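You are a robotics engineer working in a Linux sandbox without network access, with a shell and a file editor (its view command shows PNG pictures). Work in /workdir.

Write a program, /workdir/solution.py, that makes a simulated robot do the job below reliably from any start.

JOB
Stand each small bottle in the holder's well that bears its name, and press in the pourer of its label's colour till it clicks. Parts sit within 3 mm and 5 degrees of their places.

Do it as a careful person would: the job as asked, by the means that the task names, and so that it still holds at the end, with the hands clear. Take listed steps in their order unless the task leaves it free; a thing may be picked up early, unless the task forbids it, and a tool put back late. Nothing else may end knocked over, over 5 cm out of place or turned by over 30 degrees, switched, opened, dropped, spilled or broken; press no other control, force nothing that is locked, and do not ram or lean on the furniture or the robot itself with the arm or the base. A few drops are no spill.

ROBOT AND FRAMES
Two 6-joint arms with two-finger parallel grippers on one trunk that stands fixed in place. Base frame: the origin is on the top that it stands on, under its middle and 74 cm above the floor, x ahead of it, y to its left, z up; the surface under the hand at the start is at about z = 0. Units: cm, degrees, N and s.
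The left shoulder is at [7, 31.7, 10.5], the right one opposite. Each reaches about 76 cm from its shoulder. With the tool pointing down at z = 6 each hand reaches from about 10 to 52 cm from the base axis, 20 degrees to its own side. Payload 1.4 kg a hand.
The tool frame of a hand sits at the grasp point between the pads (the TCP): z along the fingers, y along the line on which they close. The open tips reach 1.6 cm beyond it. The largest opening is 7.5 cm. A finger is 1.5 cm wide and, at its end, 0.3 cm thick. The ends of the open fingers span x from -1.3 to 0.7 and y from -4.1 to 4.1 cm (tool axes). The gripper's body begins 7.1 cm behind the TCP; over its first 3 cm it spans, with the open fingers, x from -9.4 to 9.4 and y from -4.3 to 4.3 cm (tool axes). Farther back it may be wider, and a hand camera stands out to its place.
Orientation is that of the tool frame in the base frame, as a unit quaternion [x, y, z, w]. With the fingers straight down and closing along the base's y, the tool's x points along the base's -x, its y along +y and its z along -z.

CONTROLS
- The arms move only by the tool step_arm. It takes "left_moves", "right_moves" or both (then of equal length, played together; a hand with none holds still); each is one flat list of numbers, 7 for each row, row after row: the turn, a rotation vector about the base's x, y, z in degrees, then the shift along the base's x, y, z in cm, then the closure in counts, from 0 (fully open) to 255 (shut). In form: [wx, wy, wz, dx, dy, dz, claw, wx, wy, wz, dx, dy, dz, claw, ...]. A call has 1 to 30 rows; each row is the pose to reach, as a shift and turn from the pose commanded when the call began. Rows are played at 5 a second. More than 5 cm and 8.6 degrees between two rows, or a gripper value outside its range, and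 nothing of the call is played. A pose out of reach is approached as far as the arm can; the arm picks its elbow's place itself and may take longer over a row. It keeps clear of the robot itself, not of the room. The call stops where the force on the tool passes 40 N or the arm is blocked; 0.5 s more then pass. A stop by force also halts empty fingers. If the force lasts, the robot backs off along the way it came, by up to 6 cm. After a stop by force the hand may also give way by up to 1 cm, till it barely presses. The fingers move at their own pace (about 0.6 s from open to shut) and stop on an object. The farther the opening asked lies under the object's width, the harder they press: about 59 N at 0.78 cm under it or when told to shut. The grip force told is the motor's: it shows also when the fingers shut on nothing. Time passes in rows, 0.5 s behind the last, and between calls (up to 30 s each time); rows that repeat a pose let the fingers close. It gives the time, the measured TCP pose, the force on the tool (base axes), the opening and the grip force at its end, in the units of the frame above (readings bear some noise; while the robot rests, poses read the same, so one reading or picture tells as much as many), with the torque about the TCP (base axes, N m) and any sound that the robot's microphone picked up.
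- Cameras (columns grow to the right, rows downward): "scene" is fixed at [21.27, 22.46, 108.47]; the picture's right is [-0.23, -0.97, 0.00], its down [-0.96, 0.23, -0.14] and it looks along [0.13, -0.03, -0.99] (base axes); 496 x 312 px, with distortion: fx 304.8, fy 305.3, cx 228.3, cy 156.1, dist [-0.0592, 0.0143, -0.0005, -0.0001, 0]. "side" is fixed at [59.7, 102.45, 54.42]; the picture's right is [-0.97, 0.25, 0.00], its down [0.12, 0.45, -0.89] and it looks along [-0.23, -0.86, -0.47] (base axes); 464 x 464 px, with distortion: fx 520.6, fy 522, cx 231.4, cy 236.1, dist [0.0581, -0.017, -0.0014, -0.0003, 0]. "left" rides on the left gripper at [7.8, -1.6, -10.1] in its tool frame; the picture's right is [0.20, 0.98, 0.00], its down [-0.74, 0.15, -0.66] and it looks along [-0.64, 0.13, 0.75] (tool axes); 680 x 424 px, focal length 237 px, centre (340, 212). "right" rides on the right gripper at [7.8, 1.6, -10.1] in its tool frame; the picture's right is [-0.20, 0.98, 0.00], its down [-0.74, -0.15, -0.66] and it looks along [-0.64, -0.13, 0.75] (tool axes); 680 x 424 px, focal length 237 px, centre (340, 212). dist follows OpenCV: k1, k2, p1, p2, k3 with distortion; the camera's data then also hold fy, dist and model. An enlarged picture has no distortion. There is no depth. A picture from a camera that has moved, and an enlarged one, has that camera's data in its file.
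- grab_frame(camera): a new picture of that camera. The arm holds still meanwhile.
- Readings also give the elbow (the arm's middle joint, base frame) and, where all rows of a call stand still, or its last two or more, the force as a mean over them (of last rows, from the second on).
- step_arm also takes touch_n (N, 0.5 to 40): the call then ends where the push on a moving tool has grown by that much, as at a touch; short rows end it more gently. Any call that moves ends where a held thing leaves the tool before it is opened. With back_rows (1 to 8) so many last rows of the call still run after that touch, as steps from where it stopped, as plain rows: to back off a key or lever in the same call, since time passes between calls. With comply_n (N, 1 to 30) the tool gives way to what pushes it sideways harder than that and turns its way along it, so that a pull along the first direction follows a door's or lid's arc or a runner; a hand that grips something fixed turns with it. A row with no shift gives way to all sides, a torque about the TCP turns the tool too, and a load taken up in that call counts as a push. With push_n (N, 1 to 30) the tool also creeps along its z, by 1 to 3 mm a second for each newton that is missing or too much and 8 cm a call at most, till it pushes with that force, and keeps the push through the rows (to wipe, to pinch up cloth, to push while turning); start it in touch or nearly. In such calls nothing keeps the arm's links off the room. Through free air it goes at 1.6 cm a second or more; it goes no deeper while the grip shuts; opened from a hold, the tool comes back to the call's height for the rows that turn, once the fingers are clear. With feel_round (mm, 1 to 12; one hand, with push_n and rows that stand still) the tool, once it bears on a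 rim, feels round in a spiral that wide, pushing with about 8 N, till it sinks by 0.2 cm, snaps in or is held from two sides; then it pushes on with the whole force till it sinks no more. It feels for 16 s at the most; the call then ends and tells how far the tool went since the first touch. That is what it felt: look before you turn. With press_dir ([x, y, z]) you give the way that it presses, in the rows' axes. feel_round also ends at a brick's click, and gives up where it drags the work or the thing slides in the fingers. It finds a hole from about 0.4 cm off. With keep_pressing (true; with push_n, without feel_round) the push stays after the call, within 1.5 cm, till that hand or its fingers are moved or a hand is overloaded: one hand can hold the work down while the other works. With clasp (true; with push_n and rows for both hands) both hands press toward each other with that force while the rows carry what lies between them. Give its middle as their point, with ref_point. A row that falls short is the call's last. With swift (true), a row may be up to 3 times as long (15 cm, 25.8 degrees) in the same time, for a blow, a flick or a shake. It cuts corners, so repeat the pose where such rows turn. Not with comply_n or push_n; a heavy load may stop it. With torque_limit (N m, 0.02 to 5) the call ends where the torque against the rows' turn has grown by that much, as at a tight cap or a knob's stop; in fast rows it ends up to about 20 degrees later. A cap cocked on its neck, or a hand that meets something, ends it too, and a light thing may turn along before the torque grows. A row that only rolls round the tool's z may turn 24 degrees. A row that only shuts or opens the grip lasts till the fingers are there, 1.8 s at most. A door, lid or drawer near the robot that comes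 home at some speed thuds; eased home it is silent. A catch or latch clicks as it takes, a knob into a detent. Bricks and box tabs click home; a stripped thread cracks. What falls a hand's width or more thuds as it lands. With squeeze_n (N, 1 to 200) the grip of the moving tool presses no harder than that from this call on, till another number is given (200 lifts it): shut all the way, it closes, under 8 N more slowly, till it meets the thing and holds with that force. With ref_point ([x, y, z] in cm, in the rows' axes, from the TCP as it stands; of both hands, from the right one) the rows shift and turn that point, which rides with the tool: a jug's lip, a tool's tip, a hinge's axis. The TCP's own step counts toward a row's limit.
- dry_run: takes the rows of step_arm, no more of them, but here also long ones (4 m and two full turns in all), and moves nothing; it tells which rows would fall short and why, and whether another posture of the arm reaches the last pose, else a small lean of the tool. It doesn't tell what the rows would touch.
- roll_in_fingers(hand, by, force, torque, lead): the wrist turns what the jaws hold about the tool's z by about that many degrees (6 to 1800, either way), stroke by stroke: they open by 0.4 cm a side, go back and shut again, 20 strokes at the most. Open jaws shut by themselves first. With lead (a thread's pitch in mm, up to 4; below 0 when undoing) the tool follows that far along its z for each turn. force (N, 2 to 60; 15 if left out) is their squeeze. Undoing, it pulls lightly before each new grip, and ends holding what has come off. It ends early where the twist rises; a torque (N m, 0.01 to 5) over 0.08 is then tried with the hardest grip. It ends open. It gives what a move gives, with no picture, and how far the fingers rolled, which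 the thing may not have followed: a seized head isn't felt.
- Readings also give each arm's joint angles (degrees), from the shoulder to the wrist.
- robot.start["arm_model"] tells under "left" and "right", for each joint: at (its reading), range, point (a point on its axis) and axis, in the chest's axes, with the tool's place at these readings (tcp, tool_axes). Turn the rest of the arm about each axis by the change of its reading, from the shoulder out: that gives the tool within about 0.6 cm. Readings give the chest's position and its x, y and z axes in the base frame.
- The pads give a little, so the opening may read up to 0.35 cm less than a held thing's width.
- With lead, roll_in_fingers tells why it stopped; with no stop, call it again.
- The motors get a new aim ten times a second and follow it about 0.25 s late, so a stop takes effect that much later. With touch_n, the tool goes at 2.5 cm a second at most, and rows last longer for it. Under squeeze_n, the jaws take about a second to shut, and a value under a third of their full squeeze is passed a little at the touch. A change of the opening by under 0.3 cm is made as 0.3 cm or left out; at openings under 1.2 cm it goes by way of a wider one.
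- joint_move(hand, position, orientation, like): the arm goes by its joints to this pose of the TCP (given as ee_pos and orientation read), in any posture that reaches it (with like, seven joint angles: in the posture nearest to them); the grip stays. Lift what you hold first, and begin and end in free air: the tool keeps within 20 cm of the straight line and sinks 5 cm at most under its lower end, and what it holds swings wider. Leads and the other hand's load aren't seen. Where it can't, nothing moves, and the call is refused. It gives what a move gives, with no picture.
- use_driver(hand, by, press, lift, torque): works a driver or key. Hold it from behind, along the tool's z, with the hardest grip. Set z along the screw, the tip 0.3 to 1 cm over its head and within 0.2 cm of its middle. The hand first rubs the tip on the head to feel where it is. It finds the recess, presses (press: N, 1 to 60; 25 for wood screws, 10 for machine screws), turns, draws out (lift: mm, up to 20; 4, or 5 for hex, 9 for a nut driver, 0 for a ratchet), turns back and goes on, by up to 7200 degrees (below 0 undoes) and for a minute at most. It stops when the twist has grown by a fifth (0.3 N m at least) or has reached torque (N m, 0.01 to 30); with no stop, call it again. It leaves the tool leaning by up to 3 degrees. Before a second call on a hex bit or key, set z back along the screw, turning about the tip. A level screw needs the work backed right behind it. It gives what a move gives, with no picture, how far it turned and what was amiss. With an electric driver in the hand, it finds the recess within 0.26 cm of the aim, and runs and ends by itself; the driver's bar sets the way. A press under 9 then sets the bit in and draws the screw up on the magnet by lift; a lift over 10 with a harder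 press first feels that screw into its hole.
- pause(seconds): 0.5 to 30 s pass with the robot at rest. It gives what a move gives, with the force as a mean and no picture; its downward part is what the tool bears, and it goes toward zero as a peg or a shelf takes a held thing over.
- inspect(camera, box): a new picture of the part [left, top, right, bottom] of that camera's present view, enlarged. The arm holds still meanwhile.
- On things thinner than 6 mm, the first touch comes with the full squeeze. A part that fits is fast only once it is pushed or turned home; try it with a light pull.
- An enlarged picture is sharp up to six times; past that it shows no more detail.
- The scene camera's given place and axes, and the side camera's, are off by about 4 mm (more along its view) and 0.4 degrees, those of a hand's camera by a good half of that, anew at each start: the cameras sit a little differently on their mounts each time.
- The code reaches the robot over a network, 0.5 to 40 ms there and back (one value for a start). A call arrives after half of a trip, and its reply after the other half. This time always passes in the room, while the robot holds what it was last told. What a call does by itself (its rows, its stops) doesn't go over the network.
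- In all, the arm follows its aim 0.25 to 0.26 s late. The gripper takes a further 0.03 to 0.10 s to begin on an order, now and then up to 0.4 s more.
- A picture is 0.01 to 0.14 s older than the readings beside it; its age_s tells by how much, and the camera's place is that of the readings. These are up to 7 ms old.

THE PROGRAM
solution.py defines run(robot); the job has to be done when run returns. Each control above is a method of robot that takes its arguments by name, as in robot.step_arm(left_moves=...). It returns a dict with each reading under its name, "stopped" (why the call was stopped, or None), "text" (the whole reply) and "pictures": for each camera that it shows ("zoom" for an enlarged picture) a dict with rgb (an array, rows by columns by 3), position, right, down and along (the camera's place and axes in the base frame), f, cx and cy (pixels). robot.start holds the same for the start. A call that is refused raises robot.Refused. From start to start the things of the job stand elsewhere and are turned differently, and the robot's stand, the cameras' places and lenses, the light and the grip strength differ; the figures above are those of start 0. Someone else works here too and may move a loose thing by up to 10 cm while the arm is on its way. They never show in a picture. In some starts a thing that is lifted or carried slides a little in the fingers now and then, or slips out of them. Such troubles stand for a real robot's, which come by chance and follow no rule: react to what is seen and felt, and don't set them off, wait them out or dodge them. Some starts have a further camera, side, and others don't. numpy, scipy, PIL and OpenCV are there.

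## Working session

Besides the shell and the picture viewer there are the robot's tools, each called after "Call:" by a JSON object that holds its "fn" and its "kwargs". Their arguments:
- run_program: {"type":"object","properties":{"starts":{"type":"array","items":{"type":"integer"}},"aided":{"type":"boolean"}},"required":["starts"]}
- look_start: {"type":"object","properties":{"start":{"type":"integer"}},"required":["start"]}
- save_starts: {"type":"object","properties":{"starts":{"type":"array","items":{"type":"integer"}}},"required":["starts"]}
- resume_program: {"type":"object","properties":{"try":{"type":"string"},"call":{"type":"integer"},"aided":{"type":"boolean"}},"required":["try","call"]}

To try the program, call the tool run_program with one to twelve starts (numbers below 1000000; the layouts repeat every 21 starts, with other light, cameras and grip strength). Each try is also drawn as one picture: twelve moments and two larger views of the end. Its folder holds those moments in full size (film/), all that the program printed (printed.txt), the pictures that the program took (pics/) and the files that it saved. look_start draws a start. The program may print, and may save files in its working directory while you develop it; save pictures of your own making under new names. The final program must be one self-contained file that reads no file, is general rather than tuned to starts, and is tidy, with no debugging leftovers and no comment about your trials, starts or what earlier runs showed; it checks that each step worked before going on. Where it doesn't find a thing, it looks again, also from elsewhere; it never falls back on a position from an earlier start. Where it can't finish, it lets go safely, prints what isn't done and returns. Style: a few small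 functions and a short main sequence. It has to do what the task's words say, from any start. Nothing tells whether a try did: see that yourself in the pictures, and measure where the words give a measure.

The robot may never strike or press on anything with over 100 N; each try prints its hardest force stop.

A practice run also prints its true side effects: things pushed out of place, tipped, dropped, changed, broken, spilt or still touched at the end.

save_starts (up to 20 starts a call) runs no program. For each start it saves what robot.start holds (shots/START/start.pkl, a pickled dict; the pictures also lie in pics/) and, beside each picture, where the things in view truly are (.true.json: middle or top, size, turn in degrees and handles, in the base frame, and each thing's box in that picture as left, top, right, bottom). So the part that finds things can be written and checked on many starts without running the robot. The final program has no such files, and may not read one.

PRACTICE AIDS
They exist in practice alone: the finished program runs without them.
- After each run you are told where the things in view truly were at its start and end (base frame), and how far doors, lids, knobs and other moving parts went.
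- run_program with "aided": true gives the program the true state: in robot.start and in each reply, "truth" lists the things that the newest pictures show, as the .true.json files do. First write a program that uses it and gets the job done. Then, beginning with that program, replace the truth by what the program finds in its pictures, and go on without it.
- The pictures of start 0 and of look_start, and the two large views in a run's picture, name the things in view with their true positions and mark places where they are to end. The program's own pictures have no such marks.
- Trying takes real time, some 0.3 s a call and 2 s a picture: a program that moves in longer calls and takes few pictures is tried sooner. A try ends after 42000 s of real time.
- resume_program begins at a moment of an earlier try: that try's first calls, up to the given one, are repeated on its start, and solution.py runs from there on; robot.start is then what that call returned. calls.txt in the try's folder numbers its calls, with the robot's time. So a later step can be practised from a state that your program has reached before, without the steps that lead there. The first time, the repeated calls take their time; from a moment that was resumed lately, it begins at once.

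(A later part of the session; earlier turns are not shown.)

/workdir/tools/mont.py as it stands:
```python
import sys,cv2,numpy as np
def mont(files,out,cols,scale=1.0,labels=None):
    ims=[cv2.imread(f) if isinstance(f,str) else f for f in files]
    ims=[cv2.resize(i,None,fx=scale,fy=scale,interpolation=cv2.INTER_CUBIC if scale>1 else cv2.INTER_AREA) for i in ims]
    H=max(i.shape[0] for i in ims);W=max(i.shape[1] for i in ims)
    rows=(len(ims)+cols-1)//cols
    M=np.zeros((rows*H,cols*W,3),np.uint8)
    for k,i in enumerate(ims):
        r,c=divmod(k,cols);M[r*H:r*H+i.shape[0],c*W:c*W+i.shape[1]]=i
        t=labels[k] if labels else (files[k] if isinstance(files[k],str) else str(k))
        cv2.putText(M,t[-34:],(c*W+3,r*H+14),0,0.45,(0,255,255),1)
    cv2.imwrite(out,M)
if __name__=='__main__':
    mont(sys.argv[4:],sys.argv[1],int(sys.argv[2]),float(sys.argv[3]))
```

Call:
{"fn": "run_program", "kwargs": {"starts": [258,260,261,262,263,264,265,266]}}

```text
start 258: the program ran to its end; ended at 852 s after 638 calls; force stops 0; side effects: none; picture: runs/074_start258/film.png
truly, at the start (base frame, cm): spiced rum bottle middle [38.4, -3.9, 5.9], turned -27.0 degrees; peach syrup bottle middle [21.1, -31.4, 5.9], turned 154.0 degrees; basil syrup bottle middle [61.9, -34.4, 5.9], turned -52.0 degrees; cacao syrup bottle middle [56.6, -46.0, 5.9], turned -107.0 degrees; blue pourer middle [28.7, -44.0, 1.5], turned 28.0 degrees; orange pourer middle [43.3, -11.8, 1.5], turned 25.0 degrees; green pourer middle [14.7, -16.5, 1.5], turned 14.0 degrees; red pourer middle [29.5, -7.6, 3.1], turned -38.0 degrees; pourer block middle [31.1, -25.5, 1.4], turned -45.0 degrees; leaflet middle [55.4, 9.1, 13.3], turned -51.0 degrees
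truly, at the end (base frame, cm): spiced rum bottle middle [30.9, -7.6, 6.9], turned -20.0 degrees; peach syrup bottle middle [36.9, -13.7, 6.9], turned -180.0 degrees; basil syrup bottle middle [43.0, -19.6, 6.9], turned 3.0 degrees; cacao syrup bottle middle [48.9, -25.6, 6.9], turned -107.0 degrees; blue pourer middle [30.9, -7.5, 14.8], turned 150.0 degrees; orange pourer middle [37.0, -13.7, 14.8], turned 36.0 degrees; green pourer middle [43.0, -19.6, 14.8], turned 157.0 degrees; red pourer middle [48.9, -25.6, 14.8], turned 172.0 degrees; pourer block middle [31.1, -25.5, 1.4], turned -45.0 degrees

start 260: the program ran to its end; ended at 923 s after 774 calls; force stops 0; side effects: none; picture: runs/074_start260/film.png
truly, at the start (base frame, cm): spiced rum bottle middle [28.6, 9.2, 5.9], turned -154.0 degrees; peach syrup bottle middle [14.0, -7.0, 5.9], turned 62.0 degrees; basil syrup bottle middle [50.7, -20.7, 5.9], turned -147.0 degrees; cacao syrup bottle middle [59.1, -33.0, 5.9], turned -139.0 degrees; blue pourer middle [13.2, -21.7, 1.5], turned -129.0 degrees; orange pourer middle [42.6, -17.0, 1.5], turned -161.0 degrees; green pourer middle [16.2, -40.1, 1.5], turned -139.0 degrees; red pourer middle [31.6, -6.7, 1.5], turned 10.0 degrees; pourer block middle [27.6, -29.0, 1.4], turned -45.0 degrees; leaflet middle [61.8, -4.0, 13.3], turned -56.0 degrees
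truly, at the end (base frame, cm): spiced rum bottle middle [27.4, -11.1, 6.9], turned -177.0 degrees; peach syrup bottle middle [33.4, -17.2, 6.9], turned -23.0 degrees; basil syrup bottle middle [39.3, -23.1, 6.9], turned -165.0 degrees; cacao syrup bottle middle [45.5, -29.1, 6.9], turned -160.0 degrees; blue pourer middle [27.4, -11.1, 14.8], turned 12.0 degrees; orange pourer middle [33.4, -17.2, 14.8], turned 68.0 degrees; green pourer middle [39.4, -23.1, 14.8], turned 20.0 degrees; red pourer middle [45.6, -29.1, 14.8], turned 0.0 degrees; pourer block middle [27.6, -29.0, 1.4], turned -45.0 degrees

start 261: the program ran to its end; ended at 844 s after 583 calls; force stops 0; side effects: none; picture: runs/074_start261/film.png
truly, at the start (base frame, cm): spiced rum bottle middle [10.3, -11.0, 5.9], turned -21.0 degrees; peach syrup bottle middle [10.7, 4.5, 5.9], turned 133.0 degrees; basil syrup bottle middle [29.3, -51.9, 5.9], turned -134.0 degrees; cacao syrup bottle middle [49.4, -20.6, 5.9], turned 121.0 degrees; blue pourer middle [48.8, -39.3, 1.5], turned -24.0 degrees; orange pourer middle [25.1, 2.7, 1.5], turned -127.0 degrees; green pourer middle [36.8, -7.4, 1.5], turned 35.0 degrees; red pourer middle [17.9, -36.9, 1.5], turned 163.0 degrees; pourer block middle [24.0, -25.5, 1.4], turned -45.0 degrees; leaflet middle [58.2, -8.3, 13.3], turned -45.0 degrees
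truly, at the end (base frame, cm): spiced rum bottle middle [23.9, -7.7, 6.9], turned -22.0 degrees; peach syrup bottle middle [29.9, -13.6, 6.9], turned 62.0 degrees; basil syrup bottle middle [35.8, -19.6, 6.9], turned -110.0 degrees; cacao syrup bottle middle [41.9, -25.6, 6.9], turned 80.0 degrees; blue pourer middle [23.9, -7.7, 14.8], turned 19.0 degrees; orange pourer middle [29.9, -13.6, 14.8], turned 45.0 degrees; green pourer middle [35.9, -19.5, 14.8], turned 29.0 degrees; red pourer middle [41.9, -25.5, 14.8], turned 89.0 degrees; pourer block middle [24.0, -25.5, 1.4], turned -45.0 degrees; leaflet middle [58.2, -8.3, 13.3], turned -45.0 degrees
Setback: the blue pourer is not where it was.

start 262: the program ran to its end; ended at 906 s after 635 calls; force stops 0; side effects: none; picture: runs/074_start262/film.png
truly, at the start (base frame, cm): spiced rum bottle middle [20.4, 13.8, 5.9], turned -57.0 degrees; peach syrup bottle middle [15.6, -20.8, 5.9], turned -127.0 degrees; basil syrup bottle middle [63.1, -20.7, 5.9], turned -149.0 degrees; cacao syrup bottle middle [54.0, -17.4, 5.9], turned -35.0 degrees; blue pourer middle [39.2, -16.1, 5.0], turned 89.0 degrees; orange pourer middle [32.7, 0.5, 1.5], turned -163.0 degrees; green pourer middle [25.7, -13.4, 1.5], turned 38.0 degrees; red pourer middle [43.7, -37.9, 1.5], turned 125.0 degrees; pourer block middle [27.6, -21.9, 1.4], turned -45.0 degrees; leaflet middle [58.5, 7.6, 13.3], turned -47.0 degrees
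truly, at the end (base frame, cm): spiced rum bottle middle [27.4, -4.0, 6.9], turned -78.0 degrees; peach syrup bottle middle [33.3, -10.1, 6.9], turned -141.0 degrees; basil syrup bottle middle [39.4, -16.2, 6.9], turned -117.0 degrees; cacao syrup bottle middle [45.5, -22.1, 6.9], turned -84.0 degrees; blue pourer middle [27.5, -4.0, 14.8], turned 22.0 degrees; orange pourer middle [33.4, -10.1, 14.8], turned 58.0 degrees; green pourer middle [39.4, -16.1, 14.8], turned 50.0 degrees; red pourer middle [45.4, -22.0, 14.8], turned 111.0 degrees; pourer block middle [27.6, -21.9, 1.4], turned -45.0 degrees

start 263: the program ran to its end; ended at 942 s after 715 calls; force stops 0; side effects: none; picture: runs/074_start263/film.png
truly, at the start (base frame, cm): spiced rum bottle middle [18.4, 13.6, 5.9], turned -168.0 degrees; peach syrup bottle middle [35.6, 1.8, 5.9], turned 30.0 degrees; basil syrup bottle middle [57.2, -17.8, 5.9], turned -129.0 degrees; cacao syrup bottle middle [59.5, -48.4, 5.9], turned -54.0 degrees; blue pourer middle [46.5, -8.1, 1.5], turned 92.0 degrees; orange pourer middle [36.5, -41.1, 1.5], turned -155.0 degrees; green pourer middle [25.2, -32.0, 1.5], turned 160.0 degrees; red pourer middle [19.2, -8.6, 1.5], turned 5.0 degrees; pourer block middle [31.1, -25.5, 1.4], turned -45.0 degrees; leaflet middle [63.2, 1.3, 13.3], turned -39.0 degrees
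truly, at the end (base frame, cm): spiced rum bottle middle [31.0, -7.6, 6.9], turned 161.0 degrees; peach syrup bottle middle [37.0, -13.6, 6.9], turned -25.0 degrees; basil syrup bottle middle [43.0, -19.6, 6.9], turned -160.0 degrees; cacao syrup bottle middle [48.9, -25.7, 6.9], turned 9.0 degrees; blue pourer middle [31.0, -7.6, 14.8], turned 95.0 degrees; orange pourer middle [37.0, -13.6, 14.8], turned 21.0 degrees; green pourer middle [43.0, -19.6, 14.8], turned 121.0 degrees; red pourer middle [49.0, -25.6, 14.8], turned 5.0 degrees; pourer block middle [31.1, -25.5, 1.4], turned -45.0 degrees
Setback: the arm was stopped: stopped in row 10 (right hand): the held thing left the tool; the commanded pose is now the measured one.

start 264: the program ran to its end; ended at 1052 s after 715 calls; force stops 0; side effects: none; picture: runs/074_start264/film.png
truly, at the start (base frame, cm): spiced rum bottle middle [11.8, 3.4, 5.9], turned 132.0 degrees; peach syrup bottle middle [27.0, 14.9, 5.9], turned 109.0 degrees; basil syrup bottle middle [33.6, 5.8, 5.9], turned 129.0 degrees; cacao syrup bottle middle [33.0, -31.6, 5.9], turned -174.0 degrees; blue pourer middle [35.6, -12.0, 5.0], turned 163.0 degrees; orange pourer middle [48.2, -16.2, 1.5], turned 31.0 degrees; green pourer middle [49.7, -30.3, 1.5], turned 130.0 degrees; red pourer middle [11.1, -7.5, 1.5], turned 128.0 degrees; pourer block middle [24.0, -18.4, 1.4], turned -45.0 degrees; leaflet middle [57.5, 6.5, 13.3], turned -54.0 degrees
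truly, at the end (base frame, cm): spiced rum bottle middle [23.9, -0.5, 6.9], turned 81.0 degrees; peach syrup bottle middle [30.0, -6.6, 6.9], turned 37.0 degrees; basil syrup bottle middle [35.9, -12.5, 6.9], turned 107.0 degrees; cacao syrup bottle middle [42.0, -18.6, 6.9], turned 179.0 degrees; blue pourer middle [23.9, -0.5, 14.8], turned 82.0 degrees; orange pourer middle [30.0, -6.5, 14.8], turned 71.0 degrees; green pourer middle [35.9, -12.5, 14.8], turned 156.0 degrees; red pourer middle [42.0, -18.6, 14.8], turned 32.0 degrees; pourer block middle [24.0, -18.4, 1.4], turned -45.0 degrees

start 265: the program ran to its end; ended at 844 s after 609 calls; force stops 0; side effects: none; picture: runs/074_start265/film.png
truly, at the start (base frame, cm): spiced rum bottle middle [15.4, 10.7, 5.9], turned -142.0 degrees; peach syrup bottle middle [33.9, -1.6, 5.9], turned -90.0 degrees; basil syrup bottle middle [57.7, -32.3, 5.9], turned 91.0 degrees; cacao syrup bottle middle [16.7, -36.7, 5.9], turned 74.0 degrees; blue pourer middle [42.5, -13.0, 1.5], turned -101.0 degrees; orange pourer middle [14.5, -9.6, 1.5], turned 44.0 degrees; green pourer middle [34.6, -38.8, 1.5], turned -170.0 degrees; red pourer middle [25.0, 8.9, 1.5], turned -47.0 degrees; pourer block middle [20.5, -21.9, 1.4], turned -45.0 degrees; leaflet middle [54.3, 3.9, 13.3], turned -47.0 degrees
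truly, at the end (base frame, cm): spiced rum bottle middle [20.4, -4.1, 6.9], turned -152.0 degrees; peach syrup bottle middle [26.3, -10.0, 6.9], turned -158.0 degrees; basil syrup bottle middle [32.3, -16.0, 6.9], turned 74.0 degrees; cacao syrup bottle middle [38.3, -22.1, 6.9], turned 132.0 degrees; blue pourer middle [20.4, -4.0, 14.8], turned 88.0 degrees; orange pourer middle [26.3, -10.0, 14.8], turned 43.0 degrees; green pourer middle [32.3, -16.0, 14.8], turned 98.0 degrees; red pourer middle [38.3, -22.1, 14.8], turned 99.0 degrees; pourer block middle [20.5, -21.9, 1.4], turned -45.0 degrees

start 266: the program ran to its end; ended at 954 s after 629 calls; force stops 0; side effects: none; picture: runs/074_start266/film.png
truly, at the start (base frame, cm): spiced rum bottle middle [17.6, 4.6, 5.9], turned 28.0 degrees; peach syrup bottle middle [20.6, -8.7, 5.9], turned 40.0 degrees; basil syrup bottle middle [24.4, -38.6, 5.9], turned 151.0 degrees; cacao syrup bottle middle [60.3, -46.9, 5.9], turned -70.0 degrees; blue pourer middle [39.0, -1.7, 1.5], turned 41.0 degrees; orange pourer middle [36.6, -24.9, 1.5], turned -146.0 degrees; green pourer middle [60.7, -30.1, 1.5], turned 141.0 degrees; red pourer middle [48.2, -12.6, 1.5], turned 62.0 degrees; pourer block middle [31.1, -25.5, 1.4], turned -45.0 degrees; leaflet middle [53.4, 6.8, 13.3], turned -51.0 degrees
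truly, at the end (base frame, cm): spiced rum bottle middle [31.0, -7.6, 6.9], turned -4.0 degrees; peach syrup bottle middle [37.0, -13.6, 6.9], turned 2.0 degrees; basil syrup bottle middle [42.9, -19.7, 6.9], turned -169.0 degrees; cacao syrup bottle middle [49.0, -25.7, 6.9], turned -7.0 degrees; blue pourer middle [31.0, -7.6, 14.8], turned 121.0 degrees; orange pourer middle [37.0, -13.6, 14.8], turned 33.0 degrees; green pourer middle [43.0, -19.7, 14.8], turned 49.0 degrees; red pourer middle [49.0, -25.7, 14.8], turned 57.0 degrees; pourer block middle [31.1, -25.5, 1.4], turned -45.0 degrees
Setback: the orange pourer is not where it was.
```

Call:
{"fn": "run_program", "kwargs": {"starts": [267,268,269,270,271,273,274,275]}}

```text
start 267: the program ran to its end; ended at 842 s after 627 calls; force stops 0; side effects: none; picture: runs/075_start267/film.png
truly, at the start (base frame, cm): spiced rum bottle middle [31.5, 5.8, 5.9], turned 54.0 degrees; peach syrup bottle middle [17.0, -13.3, 5.9], turned 1.0 degrees; basil syrup bottle middle [42.4, -36.7, 5.9], turned 92.0 degrees; cacao syrup bottle middle [52.5, -46.7, 5.9], turned -160.0 degrees; blue pourer middle [51.0, -14.9, 1.5], turned -99.0 degrees; orange pourer middle [14.5, 1.7, 1.5], turned -179.0 degrees; green pourer middle [15.5, -21.9, 1.5], turned 44.0 degrees; red pourer middle [38.1, -1.1, 1.5], turned -162.0 degrees; pourer block middle [31.1, -25.5, 1.4], turned -45.0 degrees; leaflet middle [57.2, 3.2, 13.3], turned -43.0 degrees
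truly, at the end (base frame, cm): spiced rum bottle middle [31.0, -7.6, 6.9], turned 51.0 degrees; peach syrup bottle middle [37.0, -13.5, 6.9], turned -27.0 degrees; basil syrup bottle middle [42.9, -19.6, 6.9], turned 92.0 degrees; cacao syrup bottle middle [48.9, -25.6, 6.9], turned -152.0 degrees; blue pourer middle [31.0, -7.5, 14.8], turned 51.0 degrees; orange pourer middle [37.0, -13.5, 14.8], turned 147.0 degrees; green pourer middle [42.8, -19.6, 14.8], turned 117.0 degrees; red pourer middle [48.9, -25.6, 14.8], turned 50.0 degrees; pourer block middle [31.1, -25.5, 1.4], turned -45.0 degrees

start 268: the program ran to its end; ended at 1020 s after 990 calls; force stops 0; side effects: none; picture: runs/075_start268/film.png
truly, at the start (base frame, cm): spiced rum bottle middle [32.5, 4.7, 5.9], turned 33.0 degrees; peach syrup bottle middle [9.7, -10.0, 5.9], turned -39.0 degrees; basil syrup bottle middle [51.6, -12.0, 5.9], turned 25.0 degrees; cacao syrup bottle middle [48.2, -35.7, 5.9], turned -74.0 degrees; blue pourer middle [45.5, -5.6, 1.5], turned -20.0 degrees; orange pourer middle [18.9, 10.0, 1.5], turned 113.0 degrees; green pourer middle [32.4, -27.0, 4.8], turned -147.0 degrees; red pourer middle [38.6, -15.1, 3.0], turned 47.0 degrees; pourer block middle [30.1, -25.8, 1.4], turned -27.0 degrees; leaflet middle [53.7, 11.1, 13.3], turned -42.0 degrees
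truly, at the end (base frame, cm): spiced rum bottle middle [27.4, -4.0, 6.9], turned 33.0 degrees; peach syrup bottle middle [33.4, -10.0, 6.9], turned -112.0 degrees; basil syrup bottle middle [39.4, -16.1, 6.9], turned -5.0 degrees; cacao syrup bottle middle [45.4, -22.0, 6.9], turned -76.0 degrees; blue pourer middle [27.5, -4.0, 14.8], turned 39.0 degrees; orange pourer middle [33.4, -10.0, 14.8], turned 78.0 degrees; green pourer middle [39.4, -16.2, 14.8], turned -117.0 degrees; red pourer middle [45.4, -22.0, 14.8], turned 39.0 degrees; pourer block middle [30.1, -25.8, 1.4], turned -27.0 degrees
Setback: the arm was stopped: stopped in row 9 (right hand): the held thing left the tool; the commanded pose is now the measured one.
Setback: the arm was stopped: stopped in row 10 (right hand): the held thing left the tool; the commanded pose is now the measured one.

start 269: the program ran to its end; ended at 1063 s after 701 calls; force stops 0; side effects: none; picture: runs/075_start269/film.png
truly, at the start (base frame, cm): spiced rum bottle middle [20.0, -1.3, 5.9], turned 82.0 degrees; peach syrup bottle middle [18.3, -35.2, 5.9], turned 109.0 degrees; basil syrup bottle middle [49.2, -16.6, 5.9], turned 60.0 degrees; cacao syrup bottle middle [57.2, -40.7, 5.9], turned 60.0 degrees; blue pourer middle [38.6, -47.7, 1.5], turned -151.0 degrees; orange pourer middle [39.6, -22.5, 5.0], turned -79.0 degrees; green pourer middle [34.7, -6.8, 1.5], turned 153.0 degrees; red pourer middle [33.1, -17.2, 5.0], turned 163.0 degrees; leaflet middle [63.2, -2.8, 13.3], turned -49.0 degrees; pourer block middle [27.6, -29.0, 1.4], turned -45.0 degrees
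truly, at the end (base frame, cm): spiced rum bottle middle [27.4, -11.2, 6.9], turned 63.0 degrees; peach syrup bottle middle [33.4, -17.2, 6.9], turned 158.0 degrees; basil syrup bottle middle [39.5, -23.2, 6.9], turned 8.0 degrees; cacao syrup bottle middle [45.5, -29.1, 6.9], turned 58.0 degrees; blue pourer middle [27.5, -11.2, 14.8], turned -12.0 degrees; orange pourer middle [33.5, -17.2, 14.8], turned -29.0 degrees; green pourer middle [39.5, -23.2, 14.8], turned 62.0 degrees; red pourer middle [45.6, -29.1, 14.8], turned 24.0 degrees; pourer block middle [27.6, -29.0, 1.4], turned -45.0 degrees
Setback: the blue pourer is not where it was.

start 270: the program ran to its end; ended at 1070 s after 698 calls; force stops 0; side effects: none; picture: runs/075_start270/film.png
truly, at the start (base frame, cm): spiced rum bottle middle [72.9, 29.0, 5.9], turned -26.0 degrees; peach syrup bottle middle [45.9, 37.1, 5.9], turned -69.0 degrees; basil syrup bottle middle [24.4, -4.6, 5.9], turned -151.0 degrees; cacao syrup bottle middle [16.0, 2.0, 5.9], turned -17.0 degrees; blue pourer middle [48.1, 8.3, 1.5], turned -170.0 degrees; orange pourer middle [28.5, 37.0, 1.5], turned 160.0 degrees; green pourer middle [28.1, 15.6, 1.5], turned 109.0 degrees; red pourer middle [38.4, 0.7, 1.5], turned -177.0 degrees; pourer block middle [31.1, 25.5, 1.4], turned -135.0 degrees; leaflet middle [60.2, -2.4, 13.3], turned -134.0 degrees
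truly, at the end (base frame, cm): spiced rum bottle middle [49.0, 25.7, 6.9], turned -58.0 degrees; peach syrup bottle middle [42.9, 19.6, 6.9], turned -49.0 degrees; basil syrup bottle middle [36.9, 13.5, 6.9], turned -45.0 degrees; cacao syrup bottle middle [31.0, 7.6, 6.9], turned 53.0 degrees; blue pourer middle [49.1, 25.7, 14.8], turned 1.0 degrees; orange pourer middle [42.9, 19.6, 14.8], turned 61.0 degrees; green pourer middle [36.9, 13.5, 14.8], turned -33.0 degrees; red pourer middle [31.0, 7.6, 14.8], turned 1.0 degrees; pourer block middle [31.1, 25.5, 1.4], turned -135.0 degrees
Setback: the red pourer is not where it was.
Setback: the blue bottle or its place is not seen.
Setback: the arm was stopped: stopped in row 9 (left hand): the held thing left the tool; the commanded pose is now the measured one.

start 271: the program ran to its end; ended at 975 s after 712 calls; force stops 0; side effects: none; picture: runs/075_start271/film.png
truly, at the start (base frame, cm): spiced rum bottle middle [28.0, 12.0, 5.9], turned 135.0 degrees; peach syrup bottle middle [35.3, 3.8, 5.9], turned 42.0 degrees; basil syrup bottle middle [40.1, -4.6, 5.9], turned -82.0 degrees; cacao syrup bottle middle [70.0, -15.4, 5.9], turned 144.0 degrees; blue pourer middle [52.2, -54.4, 1.5], turned 24.0 degrees; orange pourer middle [39.4, -49.8, 1.5], turned -112.0 degrees; green pourer middle [21.7, 3.7, 1.5], turned 112.0 degrees; red pourer middle [16.8, -17.5, 1.5], turned -68.0 degrees; pourer block middle [31.1, -25.5, 1.4], turned -45.0 degrees; leaflet middle [53.4, 11.6, 13.3], turned -37.0 degrees
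truly, at the end (base frame, cm): spiced rum bottle middle [31.0, -7.6, 6.9], turned 116.0 degrees; peach syrup bottle middle [36.9, -13.6, 6.9], turned 12.0 degrees; basil syrup bottle middle [42.9, -19.6, 6.9], turned -131.0 degrees; cacao syrup bottle middle [49.0, -25.6, 6.9], turned -172.0 degrees; blue pourer middle [31.0, -7.6, 14.8], turned 25.0 degrees; orange pourer middle [37.0, -13.6, 14.8], turned 30.0 degrees; green pourer middle [42.9, -19.6, 14.8], turned -7.0 degrees; red pourer middle [49.0, -25.6, 14.8], turned -6.0 degrees; pourer block middle [31.1, -25.5, 1.4], turned -45.0 degrees

start 273: the program ran to its end; ended at 947 s after 641 calls; force stops 0; side effects: none; picture: runs/075_start273/film.png
truly, at the start (base frame, cm): spiced rum bottle middle [64.8, 38.5, 5.9], turned -44.0 degrees; peach syrup bottle middle [23.2, 47.2, 5.9], turned 101.0 degrees; basil syrup bottle middle [15.1, -2.6, 5.9], turned 103.0 degrees; cacao syrup bottle middle [36.1, 12.8, 5.9], turned -69.0 degrees; blue pourer middle [47.0, 20.4, 1.5], turned 143.0 degrees; orange pourer middle [57.6, 44.7, 1.5], turned 96.0 degrees; green pourer middle [53.9, 42.4, 1.4], turned -153.0 degrees; red pourer middle [44.9, 26.0, 1.5], turned -15.0 degrees; pourer block middle [24.0, 32.5, 1.4], turned -135.0 degrees; leaflet middle [56.0, 5.7, 13.3], turned -138.0 degrees
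truly, at the end (base frame, cm): spiced rum bottle middle [41.9, 32.7, 6.9], turned -43.0 degrees; peach syrup bottle middle [35.9, 26.7, 6.9], turned 75.0 degrees; basil syrup bottle middle [29.8, 20.7, 6.9], turned -152.0 degrees; cacao syrup bottle middle [23.8, 14.6, 6.9], turned -127.0 degrees; blue pourer middle [41.9, 32.8, 14.8], turned 42.0 degrees; orange pourer middle [35.9, 26.7, 14.8], turned 58.0 degrees; green pourer middle [29.8, 20.7, 14.8], turned 91.0 degrees; red pourer middle [23.9, 14.6, 14.8], turned -31.0 degrees; pourer block middle [24.0, 32.5, 1.4], turned -135.0 degrees; leaflet middle [56.0, 5.7, 13.3], turned -138.0 degrees

start 274: the program ran to its end; ended at 1225 s after 865 calls; force stops 0; side effects: none; picture: runs/075_start274/film.png
truly, at the start (base frame, cm): spiced rum bottle middle [26.5, 12.8, 5.9], turned 95.0 degrees; peach syrup bottle middle [12.1, 6.2, 5.9], turned -68.0 degrees; basil syrup bottle middle [51.5, -9.6, 5.9], turned 152.0 degrees; cacao syrup bottle middle [43.7, -48.4, 5.9], turned 134.0 degrees; blue pourer middle [42.3, -20.3, 5.0], turned 15.0 degrees; orange pourer middle [33.9, 0.8, 1.5], turned 157.0 degrees; green pourer middle [54.5, -47.6, 1.5], turned -156.0 degrees; red pourer middle [34.0, -45.0, 1.5], turned 95.0 degrees; pourer block middle [31.1, -25.5, 1.4], turned -45.0 degrees; leaflet middle [64.2, 0.0, 13.3], turned -43.0 degrees
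truly, at the end (base frame, cm): spiced rum bottle middle [31.0, -7.6, 6.9], turned 75.0 degrees; peach syrup bottle middle [36.9, -13.6, 6.9], turned -160.0 degrees; basil syrup bottle middle [42.9, -19.6, 6.9], turned 150.0 degrees; cacao syrup bottle middle [49.0, -25.6, 6.9], turned 150.0 degrees; blue pourer middle [31.0, -7.5, 14.8], turned 37.0 degrees; orange pourer middle [36.9, -13.6, 14.8], turned 57.0 degrees; green pourer middle [43.0, -19.6, 14.8], turned 38.0 degrees; red pourer middle [49.1, -25.6, 14.8], turned 45.0 degrees; pourer block middle [31.1, -25.5, 1.4], turned -45.0 degrees
Setback: the red pourer has moved.
Setback: the arm was stopped: stopped in row 3 (right hand): the arm was blocked (hand on something outside); the commanded pose is now the measured one.
Setback: the fingers did not get round the red pourer.

start 275: the program ran to its end; ended at 817 s after 690 calls; force stops 0; side effects: none; picture: runs/075_start275/film.png
truly, at the start (base frame, cm): spiced rum bottle middle [66.3, 28.5, 5.9], turned 54.0 degrees; peach syrup bottle middle [63.2, 41.3, 5.9], turned -58.0 degrees; basil syrup bottle middle [42.4, 5.1, 5.9], turned 121.0 degrees; cacao syrup bottle middle [26.9, 36.2, 5.9], turned 122.0 degrees; blue pourer middle [20.2, 21.8, 1.5], turned 86.0 degrees; orange pourer middle [38.4, 41.3, 1.5], turned -124.0 degrees; green pourer middle [23.7, 12.4, 1.5], turned 103.0 degrees; red pourer middle [29.7, -4.7, 1.5], turned -144.0 degrees; pourer block middle [31.1, 25.5, 1.4], turned -135.0 degrees; leaflet middle [63.2, 0.0, 13.3], turned -138.0 degrees
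truly, at the end (base frame, cm): spiced rum bottle middle [48.9, 25.6, 6.9], turned 55.0 degrees; peach syrup bottle middle [43.0, 19.7, 6.9], turned -54.0 degrees; basil syrup bottle middle [36.9, 13.5, 6.9], turned 176.0 degrees; cacao syrup bottle middle [30.9, 7.6, 6.9], turned 104.0 degrees; blue pourer middle [48.9, 25.7, 14.8], turned 95.0 degrees; orange pourer middle [43.0, 19.7, 14.8], turned 107.0 degrees; green pourer middle [37.0, 13.5, 14.8], turned 0.0 degrees; red pourer middle [31.0, 7.6, 14.8], turned -11.0 degrees; pourer block middle [31.1, 25.5, 1.4], turned -135.0 degrees
```

```bash
cd /workdir; cmp solution.py v/final_074.py && cmp solution.py runs/075_start275/solution.py && cmp solution.py runs/074_start258/solution.py && echo "same file"; grep -n -i -E 'open\(|pickle|truth|imwrite|debug|trial|start [0-9]|TODO' solution.py; grep -n 'print(' solution.py; awk 'length>120' solution.py | wc -l; cat runs/07[45]_start*/printed.txt | cut -c1-90 | sed -E 's/row [0-9]+ \((left|right) hand\)/row/' | sort | uniq -c; ls runs/075_start274/film
python3 - <<'EOF'
import cv2,glob,numpy as np
ims=[]
for d in sorted(glob.glob('runs/07[45]_start*')):
    im=cv2.imread(d+'/film.png');t=cv2.resize(im[400:600,960:1280],None,fx=1.2,fy=1.2);cv2.putText(t,d[-3:],(320,20),0,.7,(0,255,255),2);ims.append(t)
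cv2.imwrite('v/m.jpg',np.vstack([np.hstack(ims[i:i+4]) for i in range(0,16,4)]))
EOF
```

```text
same file
1548:                print(f"Setback: {setback}.")
1584:        print(f"Stopped: {setback}.")
1586:        print(f"Not done: {lack}.")
0
      1 Setback: the arm was stopped: stopped in row: the arm was blocked (hand on 
      2 Setback: the arm was stopped: stopped in row: the held thing left the tool
      1 Setback: the arm was stopped: stopped in row: the held thing left the tool;
      1 Setback: the arm was stopped: stopped in row: the held thing left the tool; 
      1 Setback: the blue bottle or its place is not seen.
      2 Setback: the blue pourer is not where it was.
      1 Setback: the fingers did not get round the red pourer.
      1 Setback: the orange pourer is not where it was.
      1 Setback: the red pourer has moved.
      1 Setback: the red pourer is not where it was.
00_0s.png
01_35s.png
02_100s.png
03_142s.png
04_199s.png
05_286s.png
06_439s.png
07_604s.png
08_793s.png
09_931s.png
10_1088s.png
11_1225s.png
```

View /workdir/v/m.jpg

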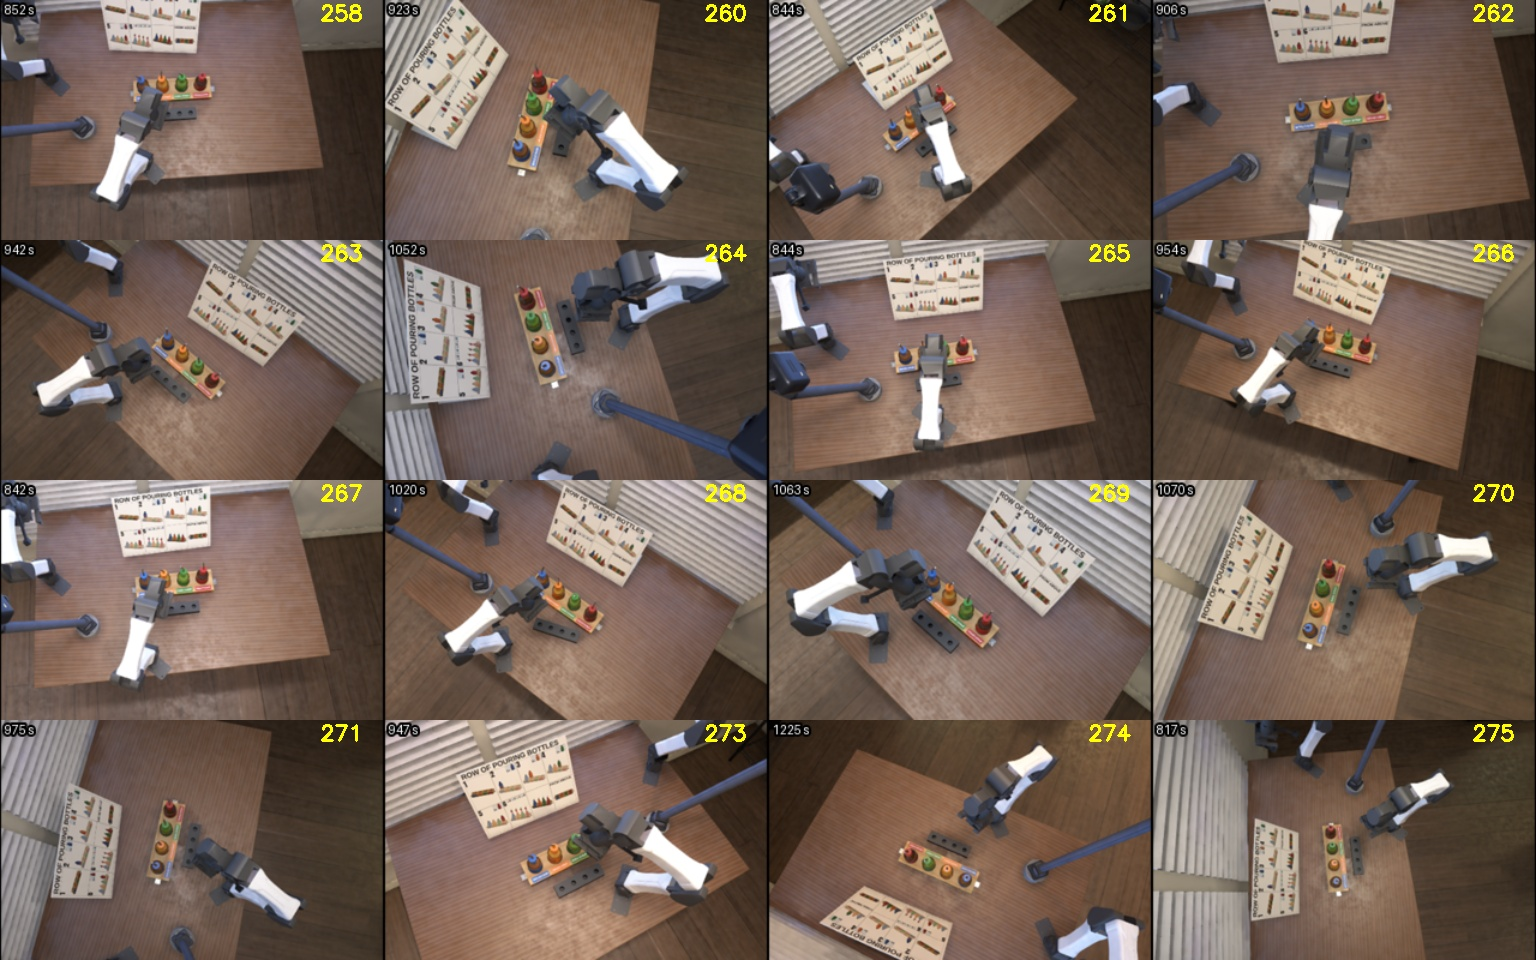

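View /workdir/runs/075_start274/film.png

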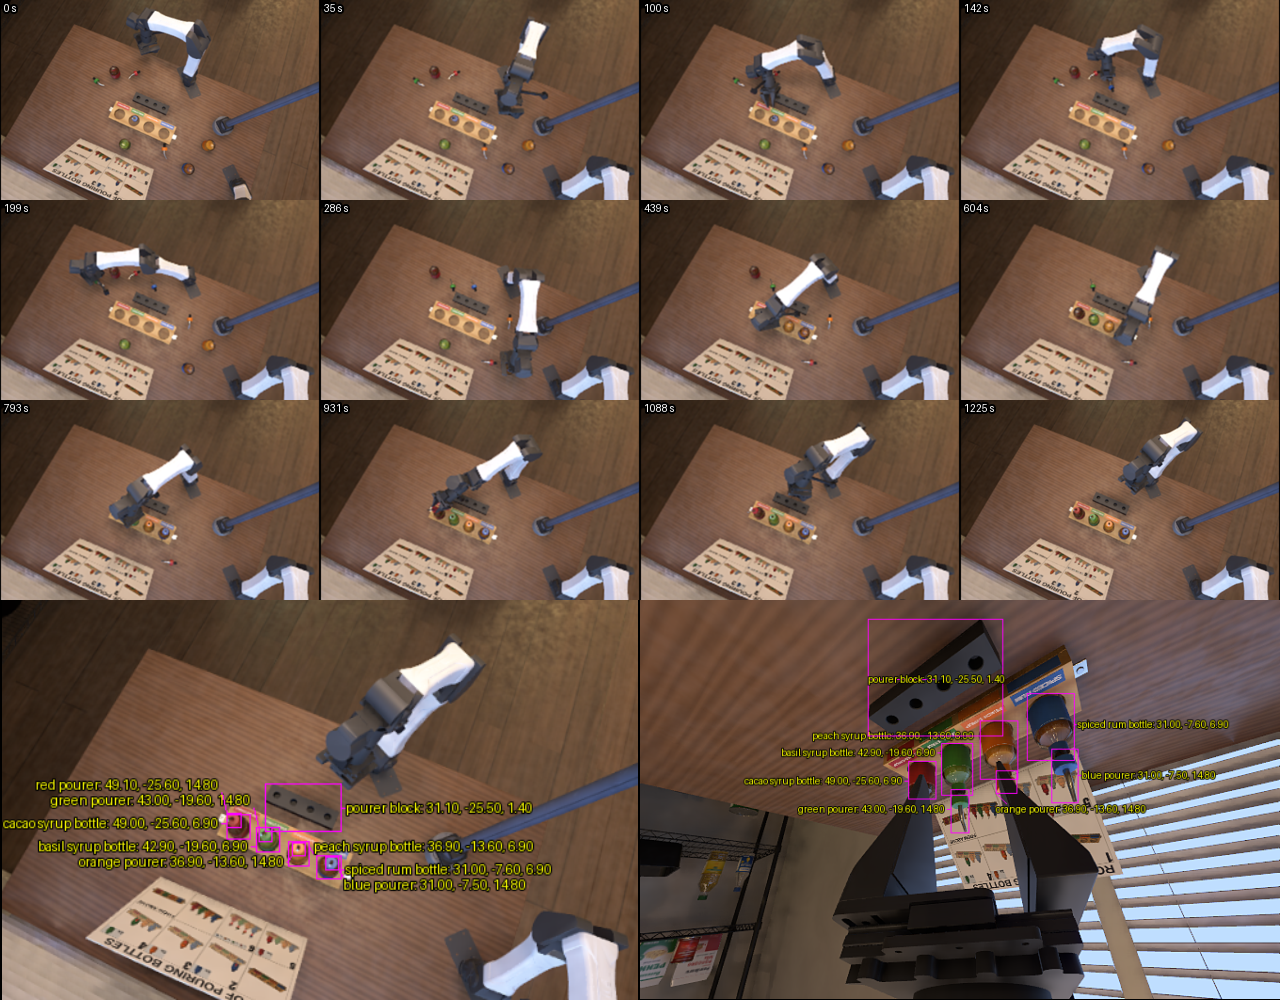

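```bash
cd /workdir; cat runs/075_start274/printed.txt; awk '$2>880' runs/075_start274/calls.txt | awk '{printf "%s:%s:%s ",$1,$2,substr($4,1,4)}'; echo; ls runs/075_start274/pics/*zoom.png | sed 's/.*\///' | sort -n | tail -42 | tr '\n' ' '
```

```text
Setback: the red pourer has moved.
Setback: the arm was stopped: stopped in row 3 (right hand): the arm was blocked (hand on something outside); the commanded pose is now the measured one.
Setback: the fingers did not get round the red pourer.
635:884.2:step 636:884.2:grab 637:884.2:insp 638:886.5:step 639:888.4:step 640:890.4:step 641:892.3:step 642:892.4:grab 643:892.4:insp 644:894.5:step 645:896.4:step 646:898.7:step 647:900.7:step 648:902.0:step 649:903.4:step 650:904.5:step 651:905.7:step 652:910.2:step 653:910.3:grab 654:910.3:insp 655:912.0:step 656:913.9:step 657:914.0:grab 658:914.0:insp 659:916.3:step 660:918.3:step 661:920.2:step 662:921.4:step 663:922.7:step 664:923.8:step 665:925.0:step 666:929.3:step 667:929.4:grab 668:929.4:insp 669:931.1:step 670:933.1:step 671:935.0:step 672:937.0:step 673:939.0:step 674:939.0:grab 675:939.1:insp 676:941.2:step 677:943.1:step 678:945.5:step 679:947.6:step 680:949.6:step 681:950.7:step 682:952.0:step 683:953.2:step 684:954.3:step 685:956.1:step 686:956.1:grab 687:956.2:insp 688:957.5:step 689:959.2:step 690:961.3:step 691:961.4:grab 692:961.4:insp 693:963.4:step 694:966.6:step 695:966.6:grab 696:966.6:insp 697:968.5:step 698:971.0:step 699:971.0:grab 700:971.1:insp 701:973.6:step 702:973.6:grab 703:973.7:insp 704:975.0:step 705:976.7:step 706:978.5:step 707:980.2:step 708:983.5:step 709:983.5:grab 710:983.6:insp 711:983.7:insp 712:987.1:step 713:987.2:grab 714:990.5:step 715:990.5:grab 716:992.7:step 717:992.7:grab 718:996.5:step 719:996.5:grab 720:996.6:insp 721:996.6:insp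 722:998.7:step 723:998.7:grab 724:1000.9:step 725:1000.9:grab 726:1003.2:step 727:1003.3:grab 728:1011.7:step 729:1011.8:grab 730:1011.9:insp 731:1011.9:insp 732:1015.4:step 733:1015.4:grab 734:1018.7:step 735:1018.7:grab 736:1021.5:step 737:1021.5:grab 738:1025.2:step 739:1025.2:grab 740:1025.3:insp 741:1025.4:insp 742:1027.2:step 743:1027.3:grab 744:1029.8:step 745:1029.8:grab 746:1032.5:step 747:1032.6:grab 748:1040.7:step 749:1045.0:step 750:1045.0:grab 751:1045.1:insp 752:1046.9:step 753:1048.9:step 754:1048.9:grab 755:1049.0:insp 756:1051.3:step 757:1053.4:step 758:1055.7:step 759:1057.6:step 760:1060.0:step 761:1061.3:step 762:1062.5:step 763:1063.6:step 764:1064.8:step 765:1065.9:step 766:1067.0:step 767:1068.2:step 768:1069.3:step 769:1070.4:step 770:1071.5:step 771:1074.3:step 772:1076.1:step 773:1077.6:step 774:1081.2:step 775:1081.2:grab 776:1081.3:insp 777:1081.3:insp 778:1084.8:step 779:1084.8:grab 780:1088.4:step 781:1088.4:grab 782:1090.5:step 783:1090.6:grab 784:1094.3:step 785:1094.3:grab 786:1094.5:insp 787:1094.5:insp 788:1096.6:step 789:1096.6:grab 790:1098.7:step 791:1098.8:grab 792:1101.1:step 793:1101.1:grab 794:1106.2:step 795:1112.9:step 796:1113.6:step 797:1113.6:grab 798:1113.7:insp 799:1115.7:step 800:1118.2:step 801:1120.6:step 802:1122.5:step 803:1122.6:grab 804:1122.6:insp 805:1126.4:step 806:1128.8:step 807:1131.1:step 808:1133.1:step 809:1135.4:step 810:1137.6:step 811:1139.7:step 812:1141.7:step 813:1143.4:step 814:1145.6:step 815:1147.3:step 816:1149.1:step 817:1153.4:step 818:1153.4:grab 819:1153.5:insp 820:1153.6:insp 821:1157.0:step 822:1157.1:grab 823:1160.6:step 824:1160.7:grab 825:1162.8:step 826:1162.8:grab 827:1166.6:step 828:1166.6:grab 829:1166.7:insp 830:1166.7:insp 831:1168.8:step 832:1168.8:grab 833:1171.0:step 834:1171.0:grab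 835:1173.5:step 836:1173.6:grab 837:1179.1:step 838:1182.6:step 839:1182.6:grab 840:1182.7:insp 841:1184.6:step 842:1186.9:step 843:1189.1:step 844:1191.2:step 845:1191.3:grab 846:1191.3:insp 847:1193.7:step 848:1196.2:step 849:1198.2:step 850:1200.7:step 851:1203.0:step 852:1205.4:step 853:1207.6:step 854:1209.3:step 855:1211.2:step 856:1212.6:step 857:1213.7:step 858:1214.9:step 859:1216.6:step 860:1218.0:step 861:1219.7:step 862:1221.9:step 863:1221.9:grab 864:1222.0:insp 865:1225.0:step 
641_zoom.png 643_zoom.png 647_zoom.png 651_zoom.png 655_zoom.png 664_zoom.png 670_zoom.png 676_zoom.png 687_zoom.png 693_zoom.png 704_zoom.png 708_zoom.png 718_zoom.png 726_zoom.png 738_zoom.png 743_zoom.png 747_zoom.png 751_zoom.png 754_zoom.png 762_zoom.png 763_zoom.png 772_zoom.png 773_zoom.png 782_zoom.png 783_zoom.png 792_zoom.png 793_zoom.png 804_zoom.png 808_zoom.png 829_zoom.png 830_zoom.png 840_zoom.png 841_zoom.png 852_zoom.png 858_zoom.png 874_zoom.png 875_zoom.png 884_zoom.png 885_zoom.png 895_zoom.png 901_zoom.png 920_zoom.png 
```

```bash
cd /workdir; python3 tools/mont.py v/m.jpg 4 0.56 runs/075_start274/pics/{687,693,704,708,718,726,738,743,747,751,754,804,808,852,858,895,901,920}_zoom.png
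```

```text
(no output)
```

View /workdir/v/m.jpg

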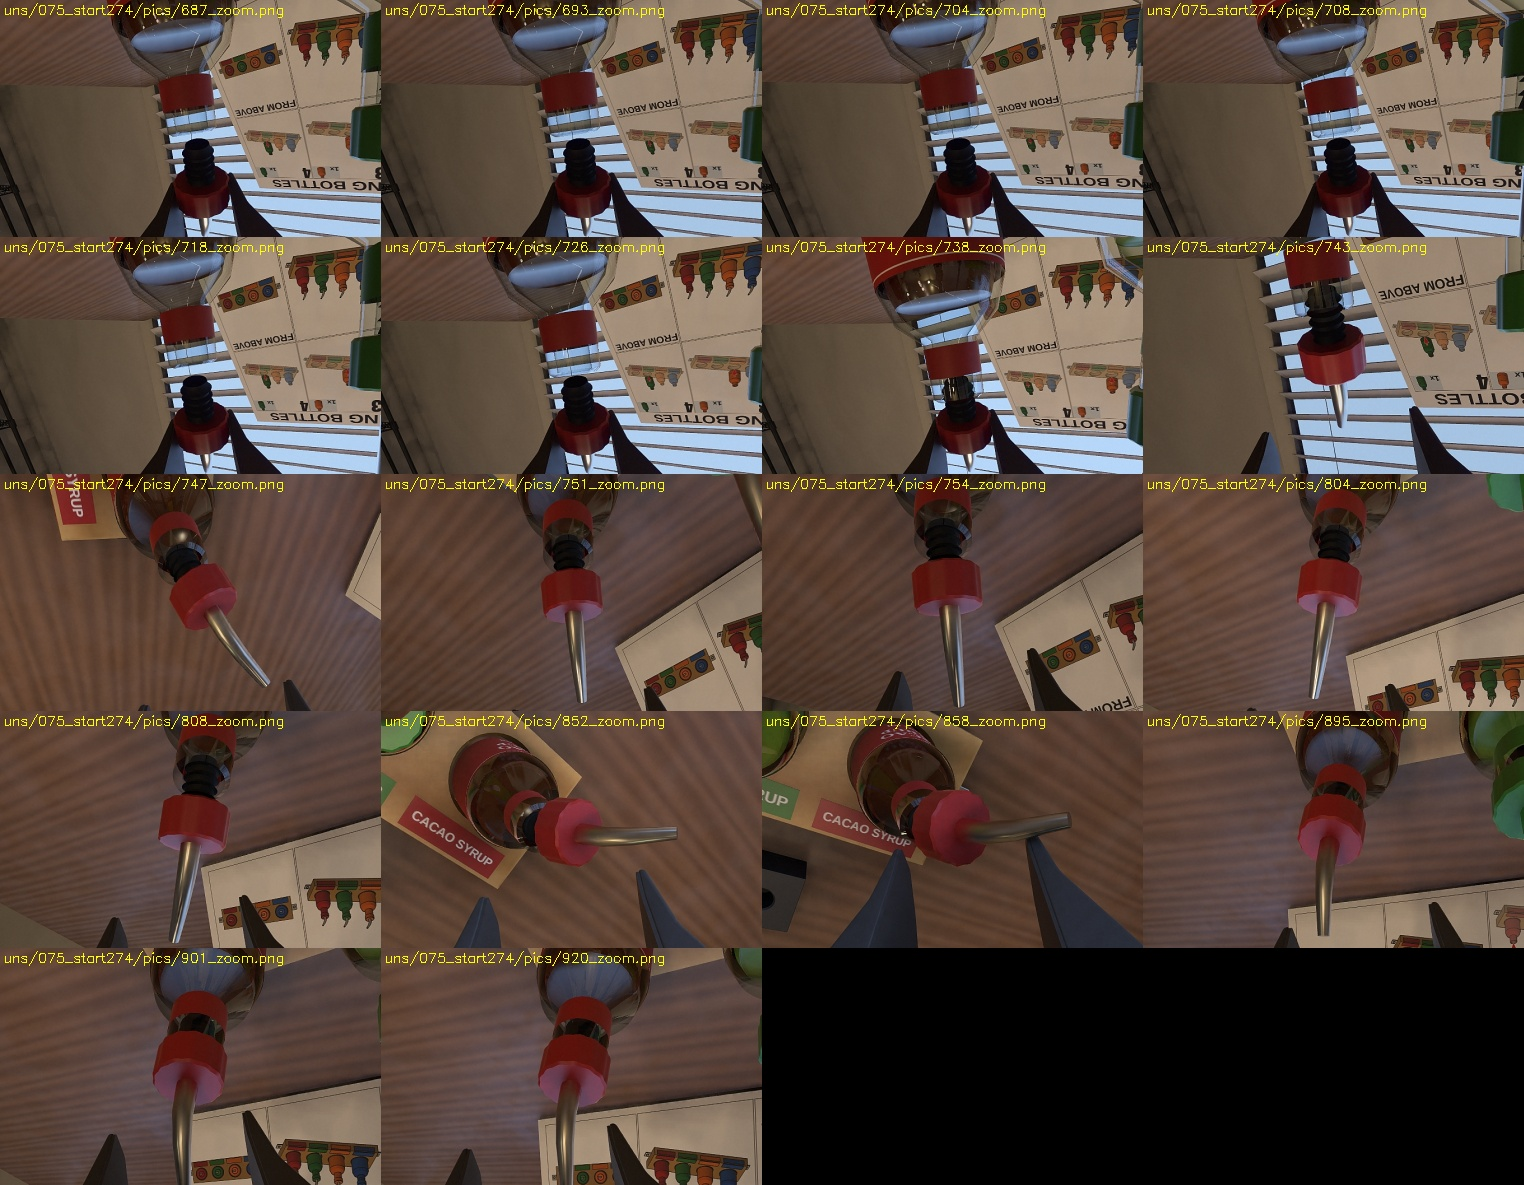

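```bash
cd /workdir; python3 - <<'EOF'
import glob,re,numpy as np
from collections import Counter
vals=[];seqs=Counter()
for f in sorted(glob.glob('runs/0[4-7]*/log.txt')):
    cur=None
    for l in open(f):
        if l.startswith('>> insert'): cur=[]
        elif cur is not None and l.startswith('<< lower'): cur.append(float(l.split()[-1]))
        elif cur is not None and l.startswith(('<< insert','!! insert')):
            vals+=cur;seqs[len(cur)]+=1
            if len(cur)>1 or (cur and cur[-1]<1.7): print(f[5:17],np.round(cur,2),l[:2])
            cur=None
print(seqs);h,e=np.histogram(vals,np.arange(-.2,2.8,.2));print(*[f'{a:.1f}:{b}' for a,b in zip(e,h)])
EOF
```

```text
040_start105 [-0.49  0.64  0.06  1.17  0.67] !!
040_start106 [0.67 0.57 2.34] <<
041_start118 [0.85 2.38] <<
041_start119 [1.38 1.41] <<
041_start120 [0.44 2.03] <<
041_start121 [0.14 0.18 2.12] <<
042_start126 [1.05 1.2  0.55 1.06 0.35] !!
042_start127 [0.66 2.3 ] <<
042_start132 [0.52 2.16] <<
044_start148 [0.7  0.78 0.59 1.25 0.62] !!
044_start156 [0.71 2.4 ] <<
046_start165 [0.53 0.48 2.17] <<
050_start184 [0.29 0.12 2.16] <<
050_start186 [0.42 0.44 2.28] <<
067_start232 [0.83 0.75 0.8  0.71 0.75] !!
Counter({1: 341, 0: 16, 2: 6, 3: 5, 5: 4})
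-0.2:0 0.0:4 0.2:2 0.4:9 0.6:11 0.8:3 1.0:3 1.2:3 1.4:1 1.6:0 1.8:1 2.0:105 2.2:235 2.4:10
```

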